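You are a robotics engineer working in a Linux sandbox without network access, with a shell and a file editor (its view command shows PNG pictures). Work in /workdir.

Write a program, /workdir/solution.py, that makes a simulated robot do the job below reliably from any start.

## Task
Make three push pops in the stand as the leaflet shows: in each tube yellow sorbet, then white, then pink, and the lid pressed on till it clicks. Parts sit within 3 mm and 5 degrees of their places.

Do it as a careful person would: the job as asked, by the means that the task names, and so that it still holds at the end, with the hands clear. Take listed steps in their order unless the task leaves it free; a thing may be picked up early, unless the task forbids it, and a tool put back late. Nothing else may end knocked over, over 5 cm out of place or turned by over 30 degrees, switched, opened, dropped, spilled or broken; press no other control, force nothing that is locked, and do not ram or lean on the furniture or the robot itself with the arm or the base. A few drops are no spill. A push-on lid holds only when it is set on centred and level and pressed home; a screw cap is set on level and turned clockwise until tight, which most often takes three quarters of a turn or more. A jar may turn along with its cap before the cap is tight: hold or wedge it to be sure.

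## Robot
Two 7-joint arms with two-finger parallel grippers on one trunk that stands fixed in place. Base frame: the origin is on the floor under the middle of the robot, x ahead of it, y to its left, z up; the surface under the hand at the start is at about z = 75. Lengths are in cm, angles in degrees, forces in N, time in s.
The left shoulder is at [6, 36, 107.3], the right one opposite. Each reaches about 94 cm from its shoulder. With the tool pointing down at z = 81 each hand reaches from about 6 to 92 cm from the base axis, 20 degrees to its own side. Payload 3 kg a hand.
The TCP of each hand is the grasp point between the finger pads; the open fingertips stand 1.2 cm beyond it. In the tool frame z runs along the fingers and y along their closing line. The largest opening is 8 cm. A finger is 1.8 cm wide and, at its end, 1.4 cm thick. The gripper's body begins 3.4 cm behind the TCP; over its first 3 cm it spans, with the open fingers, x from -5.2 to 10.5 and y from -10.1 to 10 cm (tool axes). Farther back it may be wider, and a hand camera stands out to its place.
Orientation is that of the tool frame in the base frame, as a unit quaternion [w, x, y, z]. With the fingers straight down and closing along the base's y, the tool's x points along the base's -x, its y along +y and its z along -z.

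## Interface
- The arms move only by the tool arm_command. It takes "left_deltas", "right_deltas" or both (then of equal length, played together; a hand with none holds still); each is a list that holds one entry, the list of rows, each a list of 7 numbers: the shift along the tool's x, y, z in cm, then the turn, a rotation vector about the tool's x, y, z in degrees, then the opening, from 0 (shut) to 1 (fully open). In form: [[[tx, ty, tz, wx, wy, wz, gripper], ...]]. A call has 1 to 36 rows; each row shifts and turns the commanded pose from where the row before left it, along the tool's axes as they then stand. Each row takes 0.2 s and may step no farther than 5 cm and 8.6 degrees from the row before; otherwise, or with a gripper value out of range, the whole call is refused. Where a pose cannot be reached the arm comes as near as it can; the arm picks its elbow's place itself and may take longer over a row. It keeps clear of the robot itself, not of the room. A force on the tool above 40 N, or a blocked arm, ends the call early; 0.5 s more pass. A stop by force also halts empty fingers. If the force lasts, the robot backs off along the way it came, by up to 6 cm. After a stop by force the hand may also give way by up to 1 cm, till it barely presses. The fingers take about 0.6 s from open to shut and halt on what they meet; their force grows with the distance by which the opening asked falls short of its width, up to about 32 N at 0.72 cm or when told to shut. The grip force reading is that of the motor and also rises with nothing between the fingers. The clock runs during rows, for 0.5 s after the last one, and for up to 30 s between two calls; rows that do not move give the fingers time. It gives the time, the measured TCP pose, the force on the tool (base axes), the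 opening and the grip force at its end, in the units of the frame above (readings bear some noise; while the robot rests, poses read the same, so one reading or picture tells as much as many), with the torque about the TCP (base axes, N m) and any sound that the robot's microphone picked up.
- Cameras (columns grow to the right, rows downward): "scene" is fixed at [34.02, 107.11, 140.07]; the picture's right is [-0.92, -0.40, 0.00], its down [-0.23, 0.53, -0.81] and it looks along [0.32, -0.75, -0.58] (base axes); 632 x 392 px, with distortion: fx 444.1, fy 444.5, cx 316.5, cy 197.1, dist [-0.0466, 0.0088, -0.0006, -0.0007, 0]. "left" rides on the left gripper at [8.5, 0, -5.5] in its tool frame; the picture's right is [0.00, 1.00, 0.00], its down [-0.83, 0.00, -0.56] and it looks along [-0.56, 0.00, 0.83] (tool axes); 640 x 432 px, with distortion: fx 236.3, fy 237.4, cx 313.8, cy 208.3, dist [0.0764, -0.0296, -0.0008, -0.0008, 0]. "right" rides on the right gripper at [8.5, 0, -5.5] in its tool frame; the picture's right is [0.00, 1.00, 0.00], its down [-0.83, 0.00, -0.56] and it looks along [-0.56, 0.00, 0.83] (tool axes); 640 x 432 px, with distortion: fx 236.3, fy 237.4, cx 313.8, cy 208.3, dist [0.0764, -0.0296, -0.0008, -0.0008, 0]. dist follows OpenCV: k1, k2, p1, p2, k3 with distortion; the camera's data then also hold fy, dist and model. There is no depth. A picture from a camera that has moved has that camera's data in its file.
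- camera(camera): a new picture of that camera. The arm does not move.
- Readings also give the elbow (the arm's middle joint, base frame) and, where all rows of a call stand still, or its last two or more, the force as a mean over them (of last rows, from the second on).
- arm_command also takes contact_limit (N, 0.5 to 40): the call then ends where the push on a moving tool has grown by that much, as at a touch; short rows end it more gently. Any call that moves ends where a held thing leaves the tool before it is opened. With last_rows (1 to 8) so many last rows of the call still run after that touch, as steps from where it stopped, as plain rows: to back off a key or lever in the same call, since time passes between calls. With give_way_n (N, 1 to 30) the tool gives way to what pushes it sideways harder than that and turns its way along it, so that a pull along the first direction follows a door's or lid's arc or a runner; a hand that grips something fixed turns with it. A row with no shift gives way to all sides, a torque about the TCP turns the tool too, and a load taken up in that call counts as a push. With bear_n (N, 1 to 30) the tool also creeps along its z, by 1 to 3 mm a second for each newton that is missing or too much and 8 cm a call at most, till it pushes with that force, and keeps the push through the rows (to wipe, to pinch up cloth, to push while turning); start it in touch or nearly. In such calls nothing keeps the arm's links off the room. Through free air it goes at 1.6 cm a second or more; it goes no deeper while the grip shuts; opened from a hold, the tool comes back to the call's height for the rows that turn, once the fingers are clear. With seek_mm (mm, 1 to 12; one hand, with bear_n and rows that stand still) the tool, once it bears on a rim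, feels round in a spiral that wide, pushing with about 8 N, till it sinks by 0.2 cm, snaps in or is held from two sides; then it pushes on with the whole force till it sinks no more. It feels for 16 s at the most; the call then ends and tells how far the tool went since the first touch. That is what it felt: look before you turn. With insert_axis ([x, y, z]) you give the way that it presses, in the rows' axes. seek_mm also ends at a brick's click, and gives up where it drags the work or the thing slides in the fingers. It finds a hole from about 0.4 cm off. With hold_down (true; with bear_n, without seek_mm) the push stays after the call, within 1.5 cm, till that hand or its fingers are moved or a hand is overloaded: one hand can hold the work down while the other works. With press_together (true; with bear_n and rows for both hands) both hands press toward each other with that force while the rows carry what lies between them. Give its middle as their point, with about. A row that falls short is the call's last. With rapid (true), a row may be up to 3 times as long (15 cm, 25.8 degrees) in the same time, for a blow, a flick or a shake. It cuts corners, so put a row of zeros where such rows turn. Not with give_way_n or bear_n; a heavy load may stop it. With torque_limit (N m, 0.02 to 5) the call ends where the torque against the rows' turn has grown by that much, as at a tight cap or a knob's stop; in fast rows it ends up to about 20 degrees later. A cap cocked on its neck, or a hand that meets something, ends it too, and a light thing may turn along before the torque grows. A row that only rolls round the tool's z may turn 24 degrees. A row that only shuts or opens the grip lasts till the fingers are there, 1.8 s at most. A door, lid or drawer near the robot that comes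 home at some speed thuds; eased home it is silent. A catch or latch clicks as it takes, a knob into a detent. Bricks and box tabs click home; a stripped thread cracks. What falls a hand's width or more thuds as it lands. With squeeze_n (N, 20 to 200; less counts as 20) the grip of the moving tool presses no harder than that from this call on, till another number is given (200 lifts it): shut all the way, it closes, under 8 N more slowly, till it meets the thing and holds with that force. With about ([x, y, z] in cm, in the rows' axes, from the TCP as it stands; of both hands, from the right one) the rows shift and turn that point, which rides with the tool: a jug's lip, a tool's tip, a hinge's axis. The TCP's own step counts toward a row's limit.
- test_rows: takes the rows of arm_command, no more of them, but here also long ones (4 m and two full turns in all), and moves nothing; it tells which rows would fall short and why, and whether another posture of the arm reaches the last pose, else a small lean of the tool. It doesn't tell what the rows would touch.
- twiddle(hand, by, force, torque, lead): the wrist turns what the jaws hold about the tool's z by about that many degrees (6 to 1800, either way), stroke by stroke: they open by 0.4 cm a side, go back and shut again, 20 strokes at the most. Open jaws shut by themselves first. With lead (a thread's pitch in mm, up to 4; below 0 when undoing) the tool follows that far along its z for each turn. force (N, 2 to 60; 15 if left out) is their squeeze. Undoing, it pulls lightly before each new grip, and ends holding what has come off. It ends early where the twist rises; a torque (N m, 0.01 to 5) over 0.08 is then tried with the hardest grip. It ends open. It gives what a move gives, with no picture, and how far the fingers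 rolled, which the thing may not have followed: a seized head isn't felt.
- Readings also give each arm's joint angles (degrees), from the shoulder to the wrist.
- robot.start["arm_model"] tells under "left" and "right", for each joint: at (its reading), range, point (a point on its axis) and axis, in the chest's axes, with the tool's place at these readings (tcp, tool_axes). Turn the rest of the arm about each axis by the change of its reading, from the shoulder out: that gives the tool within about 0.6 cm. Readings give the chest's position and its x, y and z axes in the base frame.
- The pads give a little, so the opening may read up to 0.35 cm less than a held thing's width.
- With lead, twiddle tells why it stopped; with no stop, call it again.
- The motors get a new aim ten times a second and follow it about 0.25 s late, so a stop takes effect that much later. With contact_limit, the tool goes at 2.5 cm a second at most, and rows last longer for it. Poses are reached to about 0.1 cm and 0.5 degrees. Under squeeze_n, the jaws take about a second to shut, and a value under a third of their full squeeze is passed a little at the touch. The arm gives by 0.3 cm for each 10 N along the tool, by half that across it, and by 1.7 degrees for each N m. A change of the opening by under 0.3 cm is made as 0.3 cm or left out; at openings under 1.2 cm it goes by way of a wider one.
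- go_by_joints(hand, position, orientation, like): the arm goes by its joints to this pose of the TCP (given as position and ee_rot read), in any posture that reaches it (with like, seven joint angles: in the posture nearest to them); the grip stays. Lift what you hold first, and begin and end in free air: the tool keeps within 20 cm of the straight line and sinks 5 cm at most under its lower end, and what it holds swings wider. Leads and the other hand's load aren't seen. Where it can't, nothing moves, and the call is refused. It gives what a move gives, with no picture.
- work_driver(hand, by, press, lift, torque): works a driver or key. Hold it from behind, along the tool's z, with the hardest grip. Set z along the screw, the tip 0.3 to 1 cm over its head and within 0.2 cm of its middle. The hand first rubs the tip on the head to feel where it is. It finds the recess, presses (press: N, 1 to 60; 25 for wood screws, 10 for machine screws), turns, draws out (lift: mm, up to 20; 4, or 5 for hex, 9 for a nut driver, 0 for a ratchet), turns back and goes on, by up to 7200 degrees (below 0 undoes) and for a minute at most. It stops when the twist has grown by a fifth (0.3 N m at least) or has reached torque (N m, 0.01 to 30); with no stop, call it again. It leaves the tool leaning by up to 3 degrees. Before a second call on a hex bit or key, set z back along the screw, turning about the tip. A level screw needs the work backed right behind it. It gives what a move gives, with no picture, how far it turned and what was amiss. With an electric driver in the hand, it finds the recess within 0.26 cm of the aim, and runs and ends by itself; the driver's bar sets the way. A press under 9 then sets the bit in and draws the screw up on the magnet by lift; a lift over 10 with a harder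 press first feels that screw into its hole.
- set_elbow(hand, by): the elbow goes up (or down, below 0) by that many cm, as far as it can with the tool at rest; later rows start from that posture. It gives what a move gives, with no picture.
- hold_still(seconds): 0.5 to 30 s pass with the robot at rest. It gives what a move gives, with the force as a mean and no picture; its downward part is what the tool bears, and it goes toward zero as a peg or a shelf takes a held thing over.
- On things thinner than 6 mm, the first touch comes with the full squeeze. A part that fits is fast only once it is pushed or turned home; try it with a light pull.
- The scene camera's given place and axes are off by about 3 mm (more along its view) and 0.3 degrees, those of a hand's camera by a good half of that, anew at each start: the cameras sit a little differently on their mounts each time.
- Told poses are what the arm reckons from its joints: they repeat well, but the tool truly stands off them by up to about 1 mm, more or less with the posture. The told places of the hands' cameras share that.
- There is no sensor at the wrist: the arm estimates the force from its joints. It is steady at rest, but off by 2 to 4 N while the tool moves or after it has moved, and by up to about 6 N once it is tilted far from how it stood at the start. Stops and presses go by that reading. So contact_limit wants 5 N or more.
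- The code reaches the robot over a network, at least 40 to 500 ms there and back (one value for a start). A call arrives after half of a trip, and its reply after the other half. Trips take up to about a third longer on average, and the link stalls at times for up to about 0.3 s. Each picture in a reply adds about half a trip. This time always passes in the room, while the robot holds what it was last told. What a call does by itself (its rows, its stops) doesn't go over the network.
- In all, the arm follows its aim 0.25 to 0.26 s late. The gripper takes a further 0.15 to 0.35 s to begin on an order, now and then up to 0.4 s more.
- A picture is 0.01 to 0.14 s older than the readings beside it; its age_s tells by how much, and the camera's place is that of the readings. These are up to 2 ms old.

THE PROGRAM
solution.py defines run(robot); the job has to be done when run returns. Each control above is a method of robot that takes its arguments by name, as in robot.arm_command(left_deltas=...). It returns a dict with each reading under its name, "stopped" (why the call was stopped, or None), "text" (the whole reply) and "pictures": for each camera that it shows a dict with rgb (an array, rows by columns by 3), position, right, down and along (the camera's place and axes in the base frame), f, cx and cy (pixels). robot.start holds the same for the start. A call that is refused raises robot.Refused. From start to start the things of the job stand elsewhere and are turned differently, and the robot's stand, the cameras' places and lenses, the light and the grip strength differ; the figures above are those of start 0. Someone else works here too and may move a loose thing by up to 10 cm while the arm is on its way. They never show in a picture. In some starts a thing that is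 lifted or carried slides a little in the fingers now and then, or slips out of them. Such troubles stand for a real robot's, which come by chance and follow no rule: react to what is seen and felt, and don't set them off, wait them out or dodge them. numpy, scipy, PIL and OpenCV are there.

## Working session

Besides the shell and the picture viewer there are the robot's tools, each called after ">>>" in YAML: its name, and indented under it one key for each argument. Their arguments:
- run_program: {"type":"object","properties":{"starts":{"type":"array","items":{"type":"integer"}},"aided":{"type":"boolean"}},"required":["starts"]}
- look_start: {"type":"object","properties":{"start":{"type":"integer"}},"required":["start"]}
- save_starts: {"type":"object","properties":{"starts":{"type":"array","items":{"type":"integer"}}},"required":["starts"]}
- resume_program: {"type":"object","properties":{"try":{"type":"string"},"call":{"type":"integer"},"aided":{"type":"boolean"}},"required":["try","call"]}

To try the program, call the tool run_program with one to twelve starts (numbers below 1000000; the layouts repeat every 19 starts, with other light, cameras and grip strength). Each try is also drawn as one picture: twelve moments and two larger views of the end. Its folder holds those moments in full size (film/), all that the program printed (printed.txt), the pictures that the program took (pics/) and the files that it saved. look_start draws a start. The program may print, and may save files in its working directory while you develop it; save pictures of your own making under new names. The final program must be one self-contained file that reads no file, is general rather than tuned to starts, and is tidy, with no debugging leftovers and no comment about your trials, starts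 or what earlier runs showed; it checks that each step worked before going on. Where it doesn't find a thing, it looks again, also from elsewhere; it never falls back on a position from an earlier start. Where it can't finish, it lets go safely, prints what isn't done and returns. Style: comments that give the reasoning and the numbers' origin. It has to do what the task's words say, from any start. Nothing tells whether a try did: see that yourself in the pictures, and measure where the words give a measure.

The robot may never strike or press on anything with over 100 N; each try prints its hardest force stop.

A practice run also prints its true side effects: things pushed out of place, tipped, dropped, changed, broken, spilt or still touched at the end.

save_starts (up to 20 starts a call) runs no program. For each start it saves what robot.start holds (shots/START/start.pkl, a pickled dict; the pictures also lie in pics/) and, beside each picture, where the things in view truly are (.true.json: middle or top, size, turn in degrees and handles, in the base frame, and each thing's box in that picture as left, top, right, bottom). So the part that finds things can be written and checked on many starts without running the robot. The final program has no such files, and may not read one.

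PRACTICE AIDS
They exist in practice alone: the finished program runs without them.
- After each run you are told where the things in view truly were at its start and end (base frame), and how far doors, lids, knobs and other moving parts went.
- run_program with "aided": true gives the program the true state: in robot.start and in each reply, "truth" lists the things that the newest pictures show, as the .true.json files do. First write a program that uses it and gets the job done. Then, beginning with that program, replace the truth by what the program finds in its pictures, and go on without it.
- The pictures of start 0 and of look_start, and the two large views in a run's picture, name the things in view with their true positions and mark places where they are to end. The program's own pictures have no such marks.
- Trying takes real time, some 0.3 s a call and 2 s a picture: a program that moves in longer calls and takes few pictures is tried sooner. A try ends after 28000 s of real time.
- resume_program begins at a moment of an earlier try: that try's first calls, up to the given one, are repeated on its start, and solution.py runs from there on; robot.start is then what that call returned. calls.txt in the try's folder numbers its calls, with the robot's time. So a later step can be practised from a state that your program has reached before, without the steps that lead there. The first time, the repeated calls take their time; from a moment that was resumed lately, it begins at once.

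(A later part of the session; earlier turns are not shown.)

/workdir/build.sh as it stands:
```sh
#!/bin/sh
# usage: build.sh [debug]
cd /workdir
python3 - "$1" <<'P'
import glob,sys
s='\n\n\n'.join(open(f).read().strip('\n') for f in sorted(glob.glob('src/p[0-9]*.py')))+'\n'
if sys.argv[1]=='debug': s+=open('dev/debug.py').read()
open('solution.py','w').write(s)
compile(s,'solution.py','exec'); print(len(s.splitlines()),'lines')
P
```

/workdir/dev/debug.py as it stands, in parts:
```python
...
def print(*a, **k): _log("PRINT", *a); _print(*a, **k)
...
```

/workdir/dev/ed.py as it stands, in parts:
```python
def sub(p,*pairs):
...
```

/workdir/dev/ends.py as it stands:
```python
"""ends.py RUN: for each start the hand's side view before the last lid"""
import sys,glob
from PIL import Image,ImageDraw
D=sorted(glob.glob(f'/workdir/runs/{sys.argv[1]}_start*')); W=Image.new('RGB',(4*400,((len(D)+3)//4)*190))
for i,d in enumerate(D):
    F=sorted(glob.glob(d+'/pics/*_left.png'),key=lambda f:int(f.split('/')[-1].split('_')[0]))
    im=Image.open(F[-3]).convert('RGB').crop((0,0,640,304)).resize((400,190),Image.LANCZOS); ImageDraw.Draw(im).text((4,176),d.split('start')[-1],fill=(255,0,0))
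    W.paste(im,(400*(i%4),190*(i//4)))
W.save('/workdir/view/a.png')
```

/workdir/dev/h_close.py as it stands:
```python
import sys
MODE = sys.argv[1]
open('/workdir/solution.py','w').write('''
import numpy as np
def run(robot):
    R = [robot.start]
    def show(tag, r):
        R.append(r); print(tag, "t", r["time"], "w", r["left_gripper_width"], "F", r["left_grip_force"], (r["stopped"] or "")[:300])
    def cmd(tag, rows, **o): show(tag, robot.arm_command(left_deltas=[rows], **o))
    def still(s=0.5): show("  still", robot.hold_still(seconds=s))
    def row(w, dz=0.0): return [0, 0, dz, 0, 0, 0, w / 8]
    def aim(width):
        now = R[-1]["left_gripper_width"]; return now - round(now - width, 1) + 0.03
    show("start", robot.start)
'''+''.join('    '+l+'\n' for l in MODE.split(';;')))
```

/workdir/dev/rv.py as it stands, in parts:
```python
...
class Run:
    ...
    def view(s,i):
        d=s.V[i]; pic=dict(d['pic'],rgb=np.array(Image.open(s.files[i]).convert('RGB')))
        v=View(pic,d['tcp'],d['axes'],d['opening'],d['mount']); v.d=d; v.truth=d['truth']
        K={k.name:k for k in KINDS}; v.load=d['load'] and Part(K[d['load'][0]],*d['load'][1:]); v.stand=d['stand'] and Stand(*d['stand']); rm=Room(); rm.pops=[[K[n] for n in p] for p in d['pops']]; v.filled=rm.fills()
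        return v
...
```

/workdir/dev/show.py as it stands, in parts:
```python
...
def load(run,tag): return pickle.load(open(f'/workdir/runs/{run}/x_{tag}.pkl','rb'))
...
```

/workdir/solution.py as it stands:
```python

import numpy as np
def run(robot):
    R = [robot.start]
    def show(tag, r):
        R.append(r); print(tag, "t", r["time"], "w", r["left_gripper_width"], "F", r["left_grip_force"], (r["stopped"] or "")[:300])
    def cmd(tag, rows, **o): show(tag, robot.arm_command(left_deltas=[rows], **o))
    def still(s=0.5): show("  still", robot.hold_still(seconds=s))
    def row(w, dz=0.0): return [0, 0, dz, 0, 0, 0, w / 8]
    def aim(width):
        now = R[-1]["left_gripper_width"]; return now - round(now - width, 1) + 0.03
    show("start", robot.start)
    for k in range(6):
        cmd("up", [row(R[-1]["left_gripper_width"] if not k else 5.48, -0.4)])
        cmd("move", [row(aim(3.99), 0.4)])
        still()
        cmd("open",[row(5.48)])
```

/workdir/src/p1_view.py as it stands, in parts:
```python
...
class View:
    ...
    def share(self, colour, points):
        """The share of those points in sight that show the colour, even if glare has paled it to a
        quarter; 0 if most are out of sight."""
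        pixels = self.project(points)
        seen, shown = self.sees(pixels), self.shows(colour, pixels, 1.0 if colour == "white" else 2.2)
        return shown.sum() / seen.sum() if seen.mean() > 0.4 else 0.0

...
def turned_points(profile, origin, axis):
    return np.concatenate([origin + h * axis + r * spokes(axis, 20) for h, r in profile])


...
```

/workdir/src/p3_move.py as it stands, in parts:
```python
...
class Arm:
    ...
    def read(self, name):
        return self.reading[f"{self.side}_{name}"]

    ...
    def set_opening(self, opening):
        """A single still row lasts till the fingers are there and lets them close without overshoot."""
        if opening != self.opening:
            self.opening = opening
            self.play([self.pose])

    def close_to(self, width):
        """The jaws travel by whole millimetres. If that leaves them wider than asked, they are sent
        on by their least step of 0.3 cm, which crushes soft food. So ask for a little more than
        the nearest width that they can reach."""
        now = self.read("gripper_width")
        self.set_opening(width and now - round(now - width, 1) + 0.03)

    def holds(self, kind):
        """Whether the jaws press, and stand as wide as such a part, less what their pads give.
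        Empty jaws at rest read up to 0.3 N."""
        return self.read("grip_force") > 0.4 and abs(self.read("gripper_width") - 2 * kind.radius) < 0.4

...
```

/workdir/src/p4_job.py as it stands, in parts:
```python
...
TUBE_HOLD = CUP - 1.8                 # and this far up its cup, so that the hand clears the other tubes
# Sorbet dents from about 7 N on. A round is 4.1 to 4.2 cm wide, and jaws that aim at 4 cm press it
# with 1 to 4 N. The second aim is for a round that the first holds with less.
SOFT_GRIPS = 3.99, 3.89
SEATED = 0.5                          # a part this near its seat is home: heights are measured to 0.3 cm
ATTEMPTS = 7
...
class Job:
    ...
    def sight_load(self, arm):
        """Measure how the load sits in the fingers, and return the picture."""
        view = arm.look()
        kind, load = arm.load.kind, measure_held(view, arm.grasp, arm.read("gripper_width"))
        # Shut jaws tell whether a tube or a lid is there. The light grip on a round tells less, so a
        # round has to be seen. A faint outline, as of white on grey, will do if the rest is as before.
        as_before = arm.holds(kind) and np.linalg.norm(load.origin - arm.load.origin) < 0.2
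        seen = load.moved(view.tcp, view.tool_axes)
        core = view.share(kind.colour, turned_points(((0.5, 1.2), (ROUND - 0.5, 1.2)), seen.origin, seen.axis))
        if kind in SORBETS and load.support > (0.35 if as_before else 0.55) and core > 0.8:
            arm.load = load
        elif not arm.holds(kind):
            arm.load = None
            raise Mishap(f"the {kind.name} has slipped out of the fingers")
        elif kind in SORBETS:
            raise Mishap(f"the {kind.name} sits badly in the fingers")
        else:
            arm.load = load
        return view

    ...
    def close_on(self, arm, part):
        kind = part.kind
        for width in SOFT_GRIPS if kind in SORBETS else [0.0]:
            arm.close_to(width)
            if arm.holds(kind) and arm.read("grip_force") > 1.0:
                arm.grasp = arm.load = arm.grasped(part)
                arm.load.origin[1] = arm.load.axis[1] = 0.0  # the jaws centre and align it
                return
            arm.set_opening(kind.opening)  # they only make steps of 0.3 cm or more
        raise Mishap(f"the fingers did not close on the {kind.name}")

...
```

```bash
cd /workdir/dev; python3 - <<'E'
from m10 import R
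import numpy as np
s=[r for r in R if r['F']<12]
print('rows: w-ask; cols: F bins')
bins=[0,1,1.5,2,2.5,3,3.5,4,5,7,12]
print('      ',*['%4.1f'%b for b in bins[1:]])
for d in np.arange(-.08,.19,.01):
    F=[r['F'] for r in s if abs(r['w']-r['ask']-d)<.005]
    if F: print('%5.2f '%d,*['%4s'%(n or '.') for n in np.histogram(F,bins)[0]])
for r in R:
    if r['stop']: print(r['f'],r['kind'],r['now'],round(r['ask'],2),r['w'],r['F'])
import collections
B=collections.defaultdict(list)
for r in R: B[r['f']].append(r)
for f in ('025_start52','025_start53','036_start109','027_start70'): print(f,[(r['kind'][0],r['now'],r['w'],r['F']) for r in B[f]])
E
```

```text
rows: w-ask; cols: F bins
        1.0  1.5  2.0  2.5  3.0  3.5  4.0  5.0  7.0 12.0
-0.07     .    .    .    .    .    .    .    .    1    .
-0.01     1    .    .    .    .    .    .    .    .    .
-0.00     .    .    3    .    .    .    .    .    .    .
 0.01     1    8    9    3    3    .    .    .    .    .
 0.02     1    9   12    7    4    1    .    .    .    .
 0.03     2    9   18   13    4    .    1    .    .    .
 0.04     .    1    1    8    8    6    2    .    .    .
 0.05     .    3    9   17   20   12    3    2    .    .
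 0.06     1    2    1    9    8    7    2    1    .    .
 0.07     .    .    .    2    8    8    5    2    .    .
 0.08     .    .    .    1    2    5    6    4    1    1
 0.09     .    .    .    1    6    1    7   13    1    .
 0.10     .    .    .    1    1    2    .    2    2    .
 0.11     .    .    .    .    .    2    1    4    .    .
 0.12     .    .    .    .    .    .    2    5    4    .
 0.13     .    .    .    .    .    .    .    3    3    .
 0.14     .    .    .    .    .    .    .    3    5    1
 0.15     .    .    .    .    .    .    .    .    2    1
 0.16     .    .    .    .    .    .    .    1    4    3
 0.17     .    .    .    .    .    .    .    .    1    .
025_start52 pink 5.58 4.01 3.67 15.8
025_start53 yellow 5.55 3.98 3.74 19.4
025_start53 pink 5.62 4.05 3.7 16.6
027_start67 pink 5.6 4.03 4.03 1.5
027_start70 pink 5.64 4.07 4.08 1.8
027_start70 pink 5.56 3.99 3.92 5.8
036_start108 pink 5.62 4.05 4.06 1.5
036_start109 yellow 5.48 4.01 3.64 22.7
025_start52 [('y', 5.5, 4.1, 2.4), ('y', 5.58, 4.06, 1.9), ('y', 5.58, 4.06, 2.0), ('w', 5.58, 4.13, 4.3), ('w', 5.62, 4.13, 3.5), ('w', 5.66, 4.13, 4.5), ('p', 5.62, 4.1, 1.4), ('p', 5.58, 4.06, 2.0), ('p', 5.58, 3.67, 15.8), ('p', 5.62, 3.98, 1.4)]
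025_start53 [('y', 5.51, 4.07, 1.9), ('y', 5.59, 4.07, 2.0), ('y', 5.55, 3.74, 19.4), ('y', 5.62, 4.0, 1.1), ('w', 5.59, 4.14, 4.2), ('w', 5.62, 4.14, 3.2), ('w', 5.62, 4.14, 2.9), ('p', 5.62, 3.7, 16.6), ('p', 5.66, 3.92, 2.0), ('p', 5.62, 4.11, 1.3), ('p', 5.59, 4.07, 3.0)]
036_start109 [('y', 5.48, 3.64, 22.7), ('y', 5.6, 3.94, 1.2), ('y', 5.64, 4.08, 1.7), ('y', 5.6, 4.04, 2.1), ('w', 5.64, 4.14, 3.8), ('w', 5.64, 4.14, 3.1), ('w', 5.64, 4.12, 3.8), ('p', 5.62, 4.08, 1.5), ('p', 5.58, 4.04, 1.9), ('p', 5.64, 4.08, 1.3)]
027_start70 [('y', 5.52, 3.96, 6.0), ('y', 5.56, 4.08, 3.6), ('y', 5.56, 4.04, 4.2), ('w', 5.56, 4.12, 6.7), ('w', 5.6, 4.12, 4.4), ('w', 5.6, 4.12, 16.5), ('p', 5.64, 4.08, 1.8), ('p', 5.56, 3.92, 5.8), ('p', 5.6, 4.08, 1.5)]
```

```bash
cd /workdir; python3 dev/h_close.py 'for k, a in enumerate((4.29, 4.29, 4.29, 4.29, 4.25, 4.25, 4.25, 4.22)):;;    cmd("near", [row(aim(a))]);;    cmd("  grip", [row(R[-1]["left_gripper_width"] - 0.23)]);;    still();;    cmd("open",[row(5.6)])'
```

```text
(no output)
```

>>> resume_program:
  try: "036_start109"
  call: 174

```text
start 109: the program ran to its end; ended at 324 s after 32 calls; force stops 0; side effects: none; picture: runs/044_start109/film.png
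truly, at the start (base frame, cm): push pop stand middle [52.4, 32.3, 78.9], turned 25.0 degrees; push pop tube middle [55.5, 68.5, 78.0], turned -86.0 degrees; passion fruit sorbet round middle [47.6, 4.9, 76.5], turned -82.0 degrees; coconut sorbet round middle [54.6, 5.9, 76.5], turned -82.0 degrees; raspberry sorbet round middle [61.5, 6.9, 76.5], turned -82.0 degrees; push pop tube middle [56.0, 61.3, 78.0], turned -86.0 degrees; passion fruit sorbet round middle [48.6, -2.0, 76.5], turned -82.0 degrees; coconut sorbet round middle [55.5, -1.0, 76.5], turned -82.0 degrees; raspberry sorbet round middle [62.5, 0.0, 76.5], turned -82.0 degrees; push pop tube middle [56.4, 54.1, 78.0], turned -86.0 degrees; passion fruit sorbet round middle [49.6, -8.9, 76.5], turned -82.0 degrees; coconut sorbet round middle [56.5, -8.0, 76.5], turned -82.0 degrees; raspberry sorbet round middle [63.5, -7.0, 76.5], turned -82.0 degrees; push pop lid middle [70.2, 45.6, 75.7], turned -91.0 degrees; push pop lid middle [75.7, 34.9, 75.7], turned -132.0 degrees; push pop lid middle [75.2, 24.3, 75.7], turned 120.0 degrees
truly, at the end (base frame, cm): push pop stand middle [52.4, 32.3, 78.9], turned 25.0 degrees; push pop tube middle [59.1, 35.5, 83.1], turned -160.0 degrees; passion fruit sorbet round middle [47.6, 4.9, 76.5], turned -81.0 degrees; coconut sorbet round middle [54.6, 5.9, 76.5], turned -82.0 degrees; raspberry sorbet round middle [61.5, 6.9, 76.5], turned -82.0 degrees; push pop tube middle [52.3, 32.3, 83.1], turned -173.0 degrees; passion fruit sorbet round middle [48.6, -2.0, 76.5], turned -82.0 degrees; coconut sorbet round middle [55.5, -1.0, 76.5], turned -82.0 degrees; raspberry sorbet round middle [62.5, 0.0, 76.5], turned -82.0 degrees; push pop tube middle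 [45.6, 29.1, 83.1], turned -160.0 degrees; passion fruit sorbet round middle [49.6, -8.9, 76.5], turned -82.0 degrees; coconut sorbet round middle [56.5, -8.0, 76.5], turned -82.0 degrees; raspberry sorbet round middle [63.5, -7.0, 76.5], turned -82.0 degrees; push pop lid middle [70.2, 45.6, 75.7], turned -91.0 degrees; push pop lid middle [75.7, 34.9, 75.7], turned -132.0 degrees; push pop lid middle [75.2, 24.3, 75.7], turned 120.0 degrees
start t 283.1 w 5.48 F 0.1 
near t 284.2 w 4.28 F 0.1 
  grip t 285.8 w 4.06 F 2.8 stopped in row 1 (left hand): the held thing left the tool; the commanded pose is now the measured one
  still t 287.0 w 4.06 F 3.0 
open t 288.3 w 5.56 F 0.0 
near t 289.4 w 4.26 F 0.0 
  grip t 290.8 w 4.04 F 3.5 stopped in row 1 (left hand): the held thing left the tool; the commanded pose is now the measured one
  still t 292.0 w 4.04 F 3.0 
open t 293.1 w 5.64 F 0.1 
near t 294.2 w 4.36 F 0.0 
  grip t 295.6 w 4.08 F 1.6 
  still t 296.8 w 4.08 F 2.1 
open t 297.9 w 5.6 F 0.0 
near t 299.0 w 4.28 F 0.1 
  grip t 300.5 w 4.06 F 2.3 stopped in row 1 (left hand): the held thing left the tool; the commanded pose is now the measured one
  still t 301.7 w 4.06 F 2.6 
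open t 303.0 w 5.56 F 0.0 
near t 304.3 w 4.26 F 0.1 
  grip t 305.9 w 4.04 F 3.4 stopped in row 1 (left hand): the held thing left the tool; the commanded pose is now the measured one
  still t 307.1 w 4.04 F 3.5 
open t 308.2 w 5.64 F 0.0 
near t 309.3 w 4.24 F 0.0 
  grip t 310.7 w 4.04 F 3.7 
  still t 311.9 w 4.04 F 2.9 
open t 313.2 w 5.64 F 0.1 
near t 314.5 w 4.24 F 0.0 
  grip t 315.9 w 4.04 F 3.4 
  still t 317.1 w 4.04 F 3.6 
open t 318.4 w 5.64 F 0.1 
near t 319.5 w 4.24 F 0.0 
  grip t 320.9 w 4.02 F 3.3 
  still t 322.1 w 4.02 F 3.3 
open t 323.4 w 5.62 F 0.0
```

```bash
cd /workdir; python3 dev/h_close.py 'for k, (a, d) in enumerate(((4.39, 0.24), (4.39, 0.2), (4.33, 0.24), (4.29, 0.24), (4.29, 0.24))):;;    cmd("near", [row(aim(a))]);;    g = R[-1]["left_gripper_width"] - d;;    cmd("  grip %.2f" % g, [row(g)]);;    cmd("  up", [row(g, -1.0)]);;    z0 = R[-1]["left_position"][2];;    cmd("  bump", [row(g, 0.3)] * 12, contact_limit=5);;    still();;    cmd("  back", [row(g, R[-1]["left_position"][2] - z0 + 1.0)]);;    cmd("open",[row(5.6)])' 
```

```text
(no output)
```

>>> resume_program:
  try: "036_start109"
  call: 174

```text
start 109: the program ran to its end; ended at 330 s after 35 calls; force stops 0; side effects: none; picture: runs/045_start109/film.png
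truly, at the start (base frame, cm): push pop stand middle [52.4, 32.3, 78.9], turned 25.0 degrees; push pop tube middle [55.5, 68.5, 78.0], turned -86.0 degrees; passion fruit sorbet round middle [47.6, 4.9, 76.5], turned -82.0 degrees; coconut sorbet round middle [54.6, 5.9, 76.5], turned -82.0 degrees; raspberry sorbet round middle [61.5, 6.9, 76.5], turned -82.0 degrees; push pop tube middle [56.0, 61.3, 78.0], turned -86.0 degrees; passion fruit sorbet round middle [48.6, -2.0, 76.5], turned -82.0 degrees; coconut sorbet round middle [55.5, -1.0, 76.5], turned -82.0 degrees; raspberry sorbet round middle [62.5, 0.0, 76.5], turned -82.0 degrees; push pop tube middle [56.4, 54.1, 78.0], turned -86.0 degrees; passion fruit sorbet round middle [49.6, -8.9, 76.5], turned -82.0 degrees; coconut sorbet round middle [56.5, -8.0, 76.5], turned -82.0 degrees; raspberry sorbet round middle [63.5, -7.0, 76.5], turned -82.0 degrees; push pop lid middle [70.2, 45.6, 75.7], turned -91.0 degrees; push pop lid middle [75.7, 34.9, 75.7], turned -132.0 degrees; push pop lid middle [75.2, 24.3, 75.7], turned 120.0 degrees
truly, at the end (base frame, cm): push pop stand middle [52.4, 32.3, 78.9], turned 25.0 degrees; push pop tube middle [59.1, 35.5, 83.1], turned -160.0 degrees; passion fruit sorbet round middle [47.6, 4.9, 76.5], turned -86.0 degrees; coconut sorbet round middle [54.6, 5.9, 76.5], turned -82.0 degrees; raspberry sorbet round middle [61.5, 6.9, 76.5], turned -82.0 degrees; push pop tube middle [52.3, 32.3, 83.1], turned -173.0 degrees; passion fruit sorbet round middle [48.6, -2.0, 76.5], turned -82.0 degrees; coconut sorbet round middle [55.5, -1.0, 76.5], turned -82.0 degrees; raspberry sorbet round middle [62.5, 0.0, 76.5], turned -82.0 degrees; push pop tube middle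 [45.6, 29.1, 83.1], turned -160.0 degrees; passion fruit sorbet round middle [49.6, -8.9, 76.5], turned -82.0 degrees; coconut sorbet round middle [56.5, -8.0, 76.5], turned -82.0 degrees; raspberry sorbet round middle [63.5, -7.0, 76.5], turned -82.0 degrees; push pop lid middle [70.2, 45.6, 75.7], turned -91.0 degrees; push pop lid middle [75.7, 34.9, 75.7], turned -132.0 degrees; push pop lid middle [75.2, 24.3, 75.7], turned 120.0 degrees
start t 283.1 w 5.48 F 0.1 
near t 284.2 w 4.38 F 0.1 
  grip 4.14 t 285.6 w 4.12 F 1.3 
  up t 286.5 w 4.12 F 1.4 
  bump t 288.9 w 4.12 F 0.8 stopped in row 9 (left hand): the force on the tool changed by as much as was asked; the commanded pose now lies on the row's line, as far along as the tool got
  still t 290.1 w 4.1 F 0.6 
  back t 291.0 w 4.12 F 1.4 
open t 292.4 w 5.62 F 0.0 
near t 293.4 w 4.42 F 0.1 
  grip 4.22 t 294.8 w 4.12 F 0.0 
  up t 295.8 w 4.12 F 0.0 
  bump t 298.1 w 4.12 F 0.5 stopped in row 8 (left hand): the force on the tool changed by as much as was asked; the commanded pose now lies on the row's line, as far along as the tool got
  still t 299.3 w 4.12 F 0.1 
  back t 300.2 w 4.12 F 0.3 
open t 301.6 w 5.62 F 0.1 
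near t 302.6 w 4.32 F 0.0 
  grip 4.08 t 304.1 w 4.06 F 1.2 
  up t 305.1 w 4.06 F 1.1 
  bump t 307.6 w 4.06 F 1.7 stopped in row 9 (left hand): the force on the tool changed by as much as was asked; the commanded pose now lies on the row's line, as far along as the tool got
  still t 308.8 w 4.06 F 1.8 
  back t 309.7 w 4.06 F 1.5 
open t 310.8 w 5.56 F 0.0 
near t 312.1 w 4.26 F 0.1 
  grip 4.02 t 313.7 w 4.02 F 1.9 stopped in row 1 (left hand): the held thing left the tool; the commanded pose is now the measured one
  up t 314.6 w 4.02 F 2.6 
  bump t 316.8 w 4.02 F 2.4 stopped in row 7 (left hand): the force on the tool changed by as much as was asked; the commanded pose now lies on the row's line, as far along as the tool got
  still t 318.0 w 4.02 F 2.4 
  back t 318.9 w 4.02 F 2.0 
open t 320.2 w 5.62 F 0.0 
near t 321.5 w 4.32 F 0.1 
  grip 4.08 t 322.9 w 4.08 F 1.3 
  up t 323.8 w 4.08 F 1.0 
  bump t 326.2 w 4.08 F 1.5 stopped in row 8 (left hand): the force on the tool changed by as much as was asked; the commanded pose now lies on the row's line, as far along as the tool got
  still t 327.5 w 4.08 F 1.3 
  back t 328.4 w 4.08 F 1.5 
open t 329.7 w 5.56 F 0.0
```

```bash
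cd /workdir/dev; cp -r ../src ../src_v6; python3 - <<'E'
from ed import sub
sub('src/p3_move.py',(('    def close_to(self, width):','    def holds(self, kind):'),'''    def close_gently(self, width):
        """The jaws travel by whole millimetres, and by 0.3 cm at least. If they end wider than asked, they
        may be sent on by that least step, which crushes soft food. So first go to the nearest width that is
        one step short, then ask for a little less than a step: they make a whole one."""
        now = self.read("gripper_width")
        self.set_opening(now - round(now - width - 0.3, 1) + 0.03)
        if self.read("gripper_width") > width + 0.2:
            self.set_opening(self.read("gripper_width") - 0.24)

'''))
sub('src/p4_job.py',
('''# Sorbet dents from about 7 N on. A round is 4.1 to 4.2 cm wide, and jaws that aim at 4 cm press it
# with 1 to 4 N. The second aim is for a round that the first holds with less.
SOFT_GRIPS = 3.99, 3.89
''','''# Sorbet dents from about 7 N on. A round is 4.1 to 4.2 cm wide and resists with 1.5 to 3 N for each
# millimetre of squeeze. So the jaws aim at these widths in turn, till they hold with a good newton.
SOFT_GRIPS = 4.07, 3.97, 3.87
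'''),
('''        for width in SOFT_GRIPS if kind in SORBETS else [0.0]:
            arm.close_to(width)
            if arm.holds(kind) and arm.read("grip_force") > 1.0:
''','''        for width in SOFT_GRIPS if kind in SORBETS else [0.0]:
            (arm.close_gently if width else arm.set_opening)(width)
            if arm.holds(kind) and arm.read("grip_force") > 1.2:
'''),
('''        core = view.share(kind.colour, turned_points(((0.5, 1.2), (ROUND - 0.5, 1.2)), seen.origin, seen.axis))
        if kind in SORBETS and load.support > (0.35 if as_before else 0.55) and core > 0.8:
''','''        core = turned_points(((0.5, 1.2), (ROUND - 0.5, 1.2)), seen.origin, seen.axis)
        plain = load.support > (0.35 if as_before else 0.55) and view.share(kind.colour, core) > 0.8
        if kind in SORBETS and plain:
'''))
E
cat ed.py; cd ..; grep -n "def close_gently" -B8 -A16 src/p3_move.py; grep -rn "close_to" src dev/dry.py dev/debug.py; awk 'length>110 {print FILENAME": "FNR": "length}' src/*.py
```

```text
def sub(p,*pairs):
    p='/workdir/'+p; s=open(p).read()
    for a,b in pairs:
        if isinstance(a,tuple):
            i=s.index(a[0]); j=s.index(a[1],i) if a[1] else len(s); s=s[:i]+b+s[j:]
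        else:
            assert s.count(a)==1,(a,s.count(a)); s=s.replace(a,b)
    open(p,'w').write(s)
163-        return not self.play(between([self.pose, pose], step, 3.0), contact_limit=limit)
164-
165-    def set_opening(self, opening):
166-        """A single still row lasts till the fingers are there and lets them close without overshoot."""
167-        if opening != self.opening:
168-            self.opening = opening
169-            self.play([self.pose])
170-
171:    def close_gently(self, width):
172-        """The jaws travel by whole millimetres, and by 0.3 cm at least. If they end wider than asked, they
173-        may be sent on by that least step, which crushes soft food. So first go to the nearest width that is
174-        one step short, then ask for a little less than a step: they make a whole one."""
175-        now = self.read("gripper_width")
176-        self.set_opening(now - round(now - width - 0.3, 1) + 0.03)
177-        if self.read("gripper_width") > width + 0.2:
178-            self.set_opening(self.read("gripper_width") - 0.24)
179-
180-    def holds(self, kind):
181-        """Whether the jaws press, and stand as wide as such a part, less what their pads give.
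182-        Empty jaws at rest read up to 0.3 N."""
183-        return self.read("grip_force") > 0.4 and abs(self.read("gripper_width") - 2 * kind.radius) < 0.4
184-
185-    def elbow_out(self):
186-        return abs(self.read("joint angles")[2]) > 40
187-
```

```bash
cd /workdir; ./build.sh; cd dev; grep -n "grip" dry.py | head; timeout 500 python3 dry.py 3 2>&1 | tail -8; cd ..; ./build.sh debug
```

```text
1620 lines
19:                q=Rotation.from_matrix(R).as_quat(); st[h+'_ee_rot']=[q[3],*q[:3]]; st[h+'_position']=p; st[h+'_gripper_width']=r[6]*8 or 5.2; st[h+'_grip_force']=5; st['heard']=['snap']; st['time']+=.8
3 t 414 calls 236 cpu 8 R(50,73)0/-48 >-48/42 R(54,69)-0/-48 >37/42 R(54,69)-0/-48 >46/42 >7/-0 >16/-0 >7/-0 >7/-0 >16/-0 >27/-0 >-23/-0 >-14/-0
1713 lines
```

>>> run_program:
  starts: [119,120,121,122,123,124]

```text
start 119: the program ran to its end; ended at 613 s after 550 calls; force stops 0; side effects: none; picture: runs/046_start119/film.png
truly, at the start (base frame, cm): push pop stand middle [59.0, 29.9, 78.9], turned 29.0 degrees; push pop tube middle [72.1, 65.2, 78.0], turned -90.0 degrees; passion fruit sorbet round middle [65.3, 10.7, 76.5], turned -113.0 degrees; coconut sorbet round middle [71.8, 8.0, 76.5], turned -113.0 degrees; raspberry sorbet round middle [78.2, 5.3, 76.5], turned -113.0 degrees; push pop tube middle [72.1, 58.0, 78.0], turned -90.0 degrees; passion fruit sorbet round middle [62.6, 4.2, 76.5], turned -113.0 degrees; coconut sorbet round middle [69.1, 1.5, 76.5], turned -113.0 degrees; raspberry sorbet round middle [75.5, -1.2, 76.5], turned -113.0 degrees; push pop tube middle [72.1, 50.8, 78.0], turned -90.0 degrees; passion fruit sorbet round middle [59.9, -2.3, 76.5], turned -113.0 degrees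; coconut sorbet round middle [66.4, -5.0, 76.5], turned -113.0 degrees; raspberry sorbet round middle [72.8, -7.7, 76.5], turned -113.0 degrees; push pop lid middle [55.7, 51.6, 75.7], turned -153.0 degrees; push pop lid middle [87.0, 60.1, 75.7], turned -49.0 degrees; push pop lid middle [77.8, 35.2, 75.7], turned 30.0 degrees
truly, at the end (base frame, cm): push pop stand middle [59.0, 29.9, 78.9], turned 29.0 degrees; push pop tube middle [65.6, 33.5, 83.1], turned -154.0 degrees; passion fruit sorbet round middle [52.6, 26.5, 84.4], turned -142.0 degrees; coconut sorbet round middle [52.5, 26.2, 86.5], turned -144.0 degrees; raspberry sorbet round middle [52.4, 26.3, 88.7], turned -144.0 degrees; push pop tube middle [59.0, 29.9, 83.1], turned -155.0 degrees; passion fruit sorbet round middle [59.1, 29.9, 84.4], turned -141.0 degrees; coconut sorbet round middle [59.0, 29.8, 86.5], turned -147.0 degrees; raspberry sorbet round middle [59.1, 29.9, 88.7], turned -145.0 degrees; push pop tube middle [52.5, 26.4, 83.1], turned -141.0 degrees; passion fruit sorbet round middle [65.5, 33.5, 84.4], turned -134.0 degrees; coconut sorbet round middle [65.6, 33.4, 86.5], turned -144.0 degrees; raspberry sorbet round middle [65.6, 33.4, 88.7], turned -144.0 degrees; push pop lid middle [52.5, 26.4, 89.8], turned 160.0 degrees; push pop lid middle [65.6, 33.5, 89.8], turned -80.0 degrees; push pop lid middle [59.0, 29.9, 89.8], turned 43.0 degrees
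cpu 60 pics 114

start 120: the program ran to its end; ended at 696 s after 555 calls; force stops 0; side effects: none; picture: runs/046_start120/film.png
truly, at the start (base frame, cm): push pop stand middle [63.9, 24.9, 78.9], turned 103.0 degrees; push pop tube middle [75.9, 63.3, 78.0], turned -96.0 degrees; passion fruit sorbet round middle [70.0, 2.5, 76.5], turned -117.0 degrees; coconut sorbet round middle [76.2, -0.7, 76.5], turned -117.0 degrees; raspberry sorbet round middle [82.4, -4.0, 76.5], turned -117.0 degrees; push pop tube middle [75.2, 56.2, 78.0], turned -96.0 degrees; passion fruit sorbet round middle [66.8, -3.7, 76.5], turned -117.0 degrees; coconut sorbet round middle [73.0, -6.9, 76.5], turned -117.0 degrees; raspberry sorbet round middle [79.2, -10.2, 76.5], turned -117.0 degrees; push pop tube middle [74.4, 49.0, 78.0], turned -96.0 degrees; passion fruit sorbet round middle [63.6, -9.9, 76.5], turned -117.0 degrees; coconut sorbet round middle [69.8, -13.2, 76.5], turned -117.0 degrees; raspberry sorbet round middle [76.0, -16.4, 76.5], turned -117.0 degrees; push pop lid middle [83.3, 38.8, 75.7], turned -109.0 degrees; push pop lid middle [77.4, 18.8, 75.7], turned -114.0 degrees; push pop lid middle [80.5, 28.8, 75.7], turned -71.0 degrees
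truly, at the end (base frame, cm): push pop stand middle [63.9, 24.9, 78.9], turned 103.0 degrees; push pop tube middle [65.6, 17.6, 83.1], turned -50.0 degrees; passion fruit sorbet round middle [62.4, 32.3, 84.4], turned -74.0 degrees; coconut sorbet round middle [62.4, 32.3, 86.5], turned -77.0 degrees; raspberry sorbet round middle [62.3, 32.3, 88.7], turned -77.0 degrees; push pop tube middle [63.9, 24.9, 83.1], turned -51.0 degrees; passion fruit sorbet round middle [63.9, 24.8, 84.4], turned -76.0 degrees; coconut sorbet round middle [64.0, 24.8, 86.5], turned -76.0 degrees; push pop tube middle [62.3, 32.2, 83.1], turned -53.0 degrees; passion fruit sorbet round middle [65.7, 17.5, 84.4], turned -60.0 degrees; coconut sorbet round middle [65.8, 17.6, 86.5], turned -63.0 degrees; raspberry sorbet round middle [65.5, 17.5, 88.7], turned -74.0 degrees; push pop lid middle [65.6, 17.6, 89.8], turned -126.0 degrees; push pop lid middle [62.3, 32.2, 89.8], turned 16.0 degrees; push pop lid middle [63.9, 24.9, 89.8], turned -88.0 degrees; basket hoop middle [71.0, -40.0, 75.8], turned -90.0 degrees
cpu 60 pics 114

start 121: the program ran to its end; ended at 693 s after 597 calls; force stops 0; side effects: none; picture: runs/046_start121/film.png
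truly, at the start (base frame, cm): push pop stand middle [57.9, 26.7, 78.9], turned -88.0 degrees; push pop tube middle [67.9, 62.9, 78.0], turned -83.0 degrees; passion fruit sorbet round middle [62.3, 4.6, 76.5], turned -90.0 degrees; coconut sorbet round middle [69.3, 4.6, 76.5], turned -90.0 degrees; raspberry sorbet round middle [76.3, 4.7, 76.5], turned -90.0 degrees; push pop tube middle [68.8, 55.8, 78.0], turned -83.0 degrees; passion fruit sorbet round middle [62.3, -2.4, 76.5], turned -90.0 degrees; coconut sorbet round middle [69.3, -2.4, 76.5], turned -90.0 degrees; raspberry sorbet round middle [76.3, -2.3, 76.5], turned -90.0 degrees; push pop tube middle [69.7, 48.7, 78.0], turned -83.0 degrees; passion fruit sorbet round middle [62.3, -9.4, 76.5], turned -90.0 degrees; coconut sorbet round middle [69.3, -9.4, 76.5], turned -90.0 degrees; raspberry sorbet round middle [76.3, -9.3, 76.5], turned -90.0 degrees; push pop lid middle [76.6, 27.5, 75.7], turned -79.0 degrees; push pop lid middle [43.7, 34.1, 75.7], turned 21.0 degrees; push pop lid middle [71.7, 14.4, 75.7], turned -74.0 degrees
truly, at the end (base frame, cm): push pop stand middle [57.9, 26.7, 78.9], turned -88.0 degrees; push pop tube middle [58.1, 19.2, 83.1], turned -46.0 degrees; passion fruit sorbet round middle [57.6, 34.4, 84.4], turned -54.0 degrees; coconut sorbet round middle [57.7, 34.3, 86.5], turned -67.0 degrees; raspberry sorbet round middle [57.7, 34.3, 88.7], turned -61.0 degrees; push pop tube middle [57.8, 26.8, 83.1], turned -49.0 degrees; passion fruit sorbet round middle [57.8, 26.8, 84.4], turned -59.0 degrees; coconut sorbet round middle [57.8, 26.7, 86.5], turned -58.0 degrees; push pop tube middle [57.7, 34.3, 83.1], turned -48.0 degrees; passion fruit sorbet round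 middle [58.2, 19.2, 84.4], turned -43.0 degrees; coconut sorbet round middle [58.1, 19.1, 86.5], turned -58.0 degrees; push pop lid middle [58.1, 19.2, 89.8], turned -107.0 degrees; push pop lid middle [57.7, 34.3, 89.8], turned -8.0 degrees; push pop lid middle [57.8, 26.8, 89.8], turned -13.0 degrees; basket hoop middle [61.0, -40.0, 75.8], turned -90.0 degrees; pulp bag middle [75.0, -39.5, 78.1], turned 0.0 degrees
white sorbet for place 1, attempt 1: the white sorbet is not where it was
cpu 70 pics 122

start 122: the program ran to its end; ended at 751 s after 619 calls; force stops 0; side effects: none; picture: runs/046_start122/film.png
truly, at the start (base frame, cm): push pop stand middle [55.4, 26.0, 78.9], turned -87.0 degrees; push pop tube middle [61.5, 63.4, 78.0], turned -82.0 degrees; passion fruit sorbet round middle [55.1, 5.6, 76.5], turned -115.0 degrees; coconut sorbet round middle [61.4, 2.6, 76.5], turned -115.0 degrees; raspberry sorbet round middle [67.7, -0.4, 76.5], turned -115.0 degrees; push pop tube middle [62.4, 56.2, 78.0], turned -82.0 degrees; passion fruit sorbet round middle [52.1, -0.7, 76.5], turned -115.0 degrees; coconut sorbet round middle [58.4, -3.7, 76.5], turned -115.0 degrees; raspberry sorbet round middle [64.7, -6.7, 76.5], turned -115.0 degrees; push pop tube middle [63.4, 49.1, 78.0], turned -82.0 degrees; passion fruit sorbet round middle [49.1, -7.0, 76.5], turned -115.0 degrees; coconut sorbet round middle [55.4, -10.0, 76.5], turned -115.0 degrees; raspberry sorbet round middle [61.8, -13.0, 76.5], turned -115.0 degrees; push pop lid middle [68.7, 28.1, 75.7], turned 99.0 degrees; push pop lid middle [73.0, 37.1, 75.7], turned -84.0 degrees; push pop lid middle [87.2, -4.4, 75.7], turned 118.0 degrees
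truly, at the end (base frame, cm): push pop stand middle [55.4, 26.0, 78.9], turned -87.0 degrees; push pop tube middle [55.8, 18.5, 83.1], turned -50.0 degrees; passion fruit sorbet round middle [55.1, 33.5, 84.4], turned -53.0 degrees; coconut sorbet round middle [55.1, 33.5, 86.5], turned -85.0 degrees; raspberry sorbet round middle [55.1, 33.6, 88.7], turned -83.0 degrees; push pop tube middle [55.4, 26.1, 83.1], turned -46.0 degrees; passion fruit sorbet round middle [55.5, 26.2, 84.4], turned -69.0 degrees; coconut sorbet round middle [55.4, 26.3, 86.5], turned -88.0 degrees; raspberry sorbet round middle [55.3, 26.1, 88.7], turned -96.0 degrees; push pop tube middle [55.0, 33.5, 83.1], turned -46.0 degrees; passion fruit sorbet round middle [55.7, 18.6, 84.4], turned -101.0 degrees; coconut sorbet round middle [55.9, 18.6, 86.5], turned -68.0 degrees; raspberry sorbet round middle [55.8, 18.4, 88.7], turned -67.0 degrees; push pop lid middle [55.0, 33.5, 89.8], turned 100.0 degrees; push pop lid middle [55.4, 26.1, 89.8], turned -115.0 degrees; push pop lid middle [55.8, 18.5, 89.8], turned 128.0 degrees
yellow sorbet for place 3, attempt 1: the yellow sorbet is not where it was
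cpu 72 pics 125

start 123: the program ran to its end; ended at 641 s after 556 calls; force stops 0; side effects: none; picture: runs/046_start123/film.png
truly, at the start (base frame, cm): push pop stand middle [51.9, 30.8, 78.9], turned 60.0 degrees; push pop tube middle [72.5, 68.3, 78.0], turned -115.0 degrees; passion fruit sorbet round middle [57.6, 8.5, 76.5], turned -87.0 degrees; coconut sorbet round middle [64.6, 8.8, 76.5], turned -87.0 degrees; raspberry sorbet round middle [71.6, 9.2, 76.5], turned -87.0 degrees; push pop tube middle [69.4, 61.7, 78.0], turned -115.0 degrees; passion fruit sorbet round middle [58.0, 1.5, 76.5], turned -87.0 degrees; coconut sorbet round middle [65.0, 1.8, 76.5], turned -87.0 degrees; raspberry sorbet round middle [72.0, 2.2, 76.5], turned -87.0 degrees; push pop tube middle [66.4, 55.2, 78.0], turned -115.0 degrees; passion fruit sorbet round middle [58.4, -5.5, 76.5], turned -87.0 degrees; coconut sorbet round middle [65.3, -5.2, 76.5], turned -87.0 degrees; raspberry sorbet round middle [72.3, -4.8, 76.5], turned -87.0 degrees; push pop lid middle [68.1, 42.6, 75.7], turned -79.0 degrees; push pop lid middle [72.5, 34.0, 75.7], turned -117.0 degrees; push pop lid middle [73.2, 23.1, 75.7], turned -57.0 degrees
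truly, at the end (base frame, cm): push pop stand middle [51.9, 30.8, 78.9], turned 60.0 degrees; coconut sorbet round middle [48.3, 24.3, 86.5], turned -88.0 degrees; push pop tube middle [51.9, 30.8, 83.1], turned -141.0 degrees; passion fruit sorbet round middle [52.0, 30.8, 84.4], turned -88.0 degrees; coconut sorbet round middle [51.8, 30.7, 86.5], turned -87.0 degrees; push pop tube middle [48.2, 24.3, 83.1], turned -139.0 degrees; push pop lid middle [48.2, 24.3, 89.8], turned -64.0 degrees; push pop lid middle [51.9, 30.8, 89.8], turned -117.0 degrees; push pop lid middle [55.6, 37.4, 89.8], turned -41.0 degrees; basket hoop middle [61.0, -35.0, 75.8], turned -90.0 degrees; juice pan middle [62.8, -52.5, 76.3], turned -90.0 degrees; pulp bag middle [75.0, -34.5, 78.1], turned 0.0 degrees; pulp bag middle [75.0, -40.5, 78.1], turned 0.0 degrees; pulp dish middle [75.0, -37.5, 75.5], turned -90.0 degrees
cpu 56 pics 114

start 124: the program ran to its end; ended at 983 s after 597 calls; force stops 0; side effects: none; picture: runs/046_start124/film.png
truly, at the start (base frame, cm): push pop stand middle [60.1, 35.0, 78.9], turned 100.0 degrees; push pop tube middle [69.4, 73.8, 78.0], turned -93.0 degrees; passion fruit sorbet round middle [67.4, 14.0, 76.5], turned -115.0 degrees; coconut sorbet round middle [73.8, 11.1, 76.5], turned -115.0 degrees; raspberry sorbet round middle [80.1, 8.1, 76.5], turned -115.0 degrees; push pop tube middle [69.0, 66.6, 78.0], turned -93.0 degrees; passion fruit sorbet round middle [64.5, 7.6, 76.5], turned -115.0 degrees; coconut sorbet round middle [70.9, 4.7, 76.5], turned -115.0 degrees; raspberry sorbet round middle [77.2, 1.8, 76.5], turned -115.0 degrees; push pop tube middle [68.7, 59.4, 78.0], turned -93.0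 degrees; passion fruit sorbet round middle [61.6, 1.3, 76.5], turned -115.0 degrees; coconut sorbet round middle [67.9, -1.6, 76.5], turned -115.0 degrees; raspberry sorbet round middle [74.3, -4.6, 76.5], turned -115.0 degrees; push pop lid middle [72.9, 50.0, 75.7], turned 25.0 degrees; push pop lid middle [73.2, 35.5, 75.7], turned 11.0 degrees; push pop lid middle [77.5, 25.7, 75.7], turned -124.0 degrees
truly, at the end (base frame, cm): push pop stand middle [60.1, 35.0, 78.9], turned 100.0 degrees; push pop tube middle [61.4, 27.6, 83.1], turned -52.0 degrees; passion fruit sorbet round middle [58.7, 42.5, 84.4], turned -80.0 degrees; coconut sorbet round middle [60.0, 35.0, 86.5], turned -84.0 degrees; push pop tube middle [60.0, 35.0, 83.1], turned -39.0 degrees; coconut sorbet round middle [58.7, 42.5, 86.5], turned -76.0 degrees; raspberry sorbet round middle [58.7, 42.4, 88.7], turned -74.0 degrees; push pop tube middle [58.8, 42.4, 83.1], turned -37.0 degrees; passion fruit sorbet round middle [59.9, 35.1, 84.4], turned -106.0 degrees; coconut sorbet round middle [61.4, 27.8, 86.5], turned -74.0 degrees; push pop lid middle [60.0, 35.0, 89.8], turned 5.0 degrees; push pop lid middle [58.8, 42.4, 89.8], turned 5.0 degrees; push pop lid middle [61.4, 27.6, 89.8], turned -129.0 degrees; basket hoop middle [66.0, -30.0, 75.8], turned -90.0 degrees; juice pan middle [67.8, -47.5, 76.3], turned -90.0 degrees; pulp bag middle [80.0, -35.5, 78.1], turned 0.0 degrees
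yellow sorbet for place 1, attempt 1: the yellow sorbet is not where it was
cpu 69 pics 123
```

```bash
cd /workdir/dev; cat > m11.py <<'E'
import glob,re,sys,numpy as np,collections
B=collections.defaultdict(list); N=collections.Counter()
for f in sorted(glob.glob(f'/workdir/runs/{sys.argv[1]}_*/log.txt')):
    kind=None; seq=[]
    for l in open(f):
        if '=== ADD' in l: kind=l.split()[3]
        m=re.search(r'^\s*([\d.]+)\s+play (\S+) .* w ([\d.]+) ([\d.]+) ?(.*)',l)
        if m and 'close_gently' in m[2]: seq.append((float(m[3]),float(m[4]),'held' in m[5]))
        elif seq and 'LOOK' in l:
            B[kind].append(seq[-1][1]); N[kind,len(seq)]+=1
            if max(s[1] for s in seq)>5 or any(s[2] for s in seq): print(f.split('/')[-2],kind,seq)
            seq=[]
        if 'snap' in l: N['snap']+=1
for k,v in B.items(): print(k,np.percentile(v,[0,10,50,90,100]).round(1))
print(N)
E
python3 m11.py 046; python3 ends.py 046
```

```text
046_start119 yellow [(4.4, 0.0, False), (4.12, 1.1, False), (4.31, 0.0, False), (4.09, 2.4, True)]
046_start120 pink [(4.36, 0.1, False), (4.1, 0.8, False), (4.3, 0.2, False), (4.06, 2.5, True)]
046_start121 yellow [(4.39, 0.1, False), (4.1, 0.9, False), (4.32, 0.1, False), (4.07, 2.3, True)]
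046_start122 pink [(4.43, 0.0, False), (4.14, 1.1, False), (4.32, 0.1, False), (4.1, 2.1, True)]
046_start123 white [(4.41, 0.0, False), (4.14, 0.1, False), (4.22, 0.0, False), (4.09, 5.1, False)]
046_start123 white [(4.41, 0.1, False), (4.12, 0.1, False), (4.22, 0.0, False), (4.09, 5.5, False)]
046_start124 yellow [(4.33, 0.0, False), (4.09, 2.3, True)]
yellow [1.3 1.5 2.  3.4 4.2]
white [1.3 1.8 3.  4.5 5.5]
pink [1.3 1.4 1.8 2.5 2.7]
Counter({'snap': 18, ('white', 2): 16, ('pink', 4): 11, ('yellow', 2): 9, ('yellow', 4): 8, ('pink', 2): 7, ('white', 4): 2, ('yellow', 6): 1})
```

View /workdir/view/a.png

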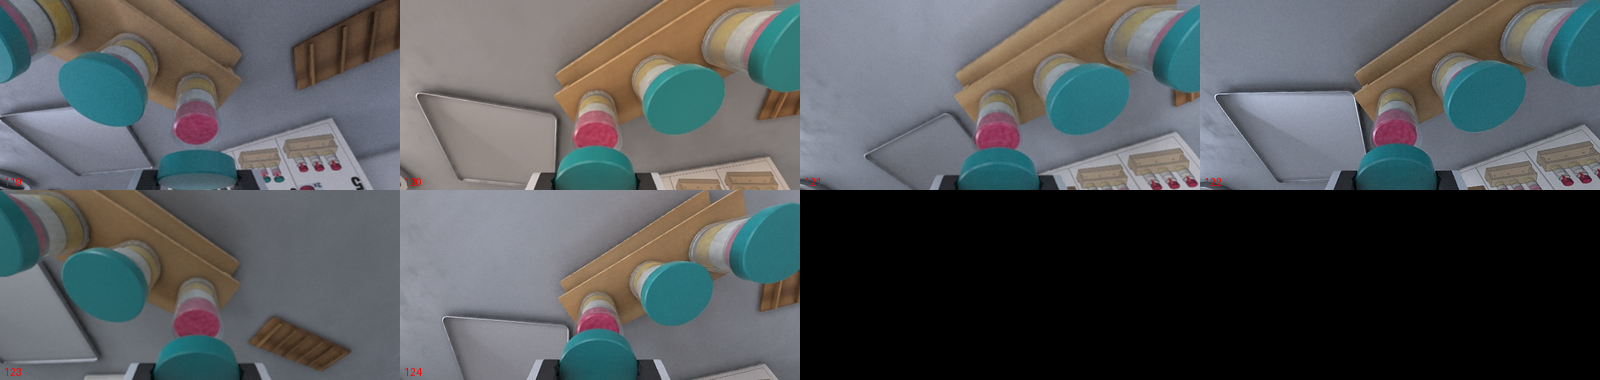

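```bash
cd /workdir/runs; for s in 121 122 124; do echo == $s; grep -n "PRINT" -B4 046_start$s/log.txt | head -6 | cut -c1-200; awk '/PRINT/{f=1} f&&/SURVEY/{g=1;next} g&&/sorbet/&&!/ADD/{print; n++; if(n>5) exit}' 046_start$s/log.txt | cut -c1-120; done
```

```text
== 121
194- 333.9 LOOK 53 rise<in_place<add [64.12 19.32 98.24] yaw 2 lean -0 off [-0.03 -0.06  0.04] j 46 18 -32 112 12 53 10
195- 333.9    seated yellow sorbet -0.09 
196- 333.9 === ADD white sorbet 0
197- 337.4 LOOK 54 sight<take<fetch [69.32  4.49 84.34] yaw -30 lean -0 off [ 0.02  0.11 -0.05] j 40 45 -17 88 16 50 -12
198: 337.4 PRINT white sorbet for place 1, attempt 1: the white sorbet is not where it was
--
 362.3      white sorbet [64.3   2.7  75.12] s 0.97
 362.3      white sorbet [69.58 -9.56 75.16] s 0.83
 362.3      white sorbet [69.27 -2.6  75.24] s 0.78
 362.3      pink sorbet [76.41 -9.48 75.19] s 0.89
 362.3      pink sorbet [76.33 -2.67 75.16] s 0.88
 362.3      pink sorbet [76.54  4.62 75.2 ] s 0.88
== 122
174- 336.2 LOOK 46 rise<in_place<add [61.38 26.37 98.12] yaw 3 lean -0 off [ 0.03  0.03 -0.08] j -6 9 16 122 -3 50 15
175- 336.2    seated yellow sorbet -0.04 
176- 336.2 === ADD yellow sorbet 2
177- 340.7 LOOK 47 sight<take<fetch [49.06 -7.19 84.11] yaw -45 lean -0 off [-0.03  0.01 -0.11] j 18 33 27 113 -24 40 16
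178: 340.7 PRINT yellow sorbet for place 3, attempt 1: the yellow sorbet is not where it was
--
 366.7      yellow sorbet [51.42 -5.2  75.03] s 0.98
 366.7      white sorbet [61.36  2.62 75.15] s 0.99
 366.7      white sorbet [58.34 -3.76 75.22] s 0.99
 366.7      white sorbet [ 55.44 -10.13  75.13] s 0.81
 366.7      pink sorbet [67.7  -0.44 75.27] s 0.93
 366.7      pink sorbet [ 61.76 -13.13  75.19] s 0.88
== 124
117- 316.6 LOOK 33 sight<take<fetch [64.49  7.64 84.18] yaw -30 lean -0 off [-0.   -0.03  0.03] j 39 36 -15 104 13 42 -12
118- 316.6    sight yellow sorbet [64.47  7.66 75.25] d [-0.02 -0.    0.25] s 0.98 
119- 321.9   play feel<take<fetch 9 [64.52, 7.61, 79.92] F [0.3, 0.1, 1.9] w 5.5 0.1  
120- 321.9 LOOK 34 sight<take<fetch [64.52  7.63 79.9 ] yaw -30 lean 0 off [ 0.05 -0.03  0.  ] j 38 41 -13 103 14 38 -13
121: 321.9 PRINT yellow sorbet for place 1, attempt 1: the yellow sorbet is not where it was
--
 358.6      yellow sorbet [61.54  1.22 75.13] s 0.99
 358.6      yellow sorbet [67.53 13.82 75.22] s 0.92
 358.6      yellow sorbet [65.46  4.68 75.13] s 0.85
 358.6      white sorbet [74.01 11.11 75.11] s 0.96
 358.6      white sorbet [68.08 -1.72 75.1 ] s 0.91
 358.6      white sorbet [71.02  4.69 75.13] s 0.82
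```

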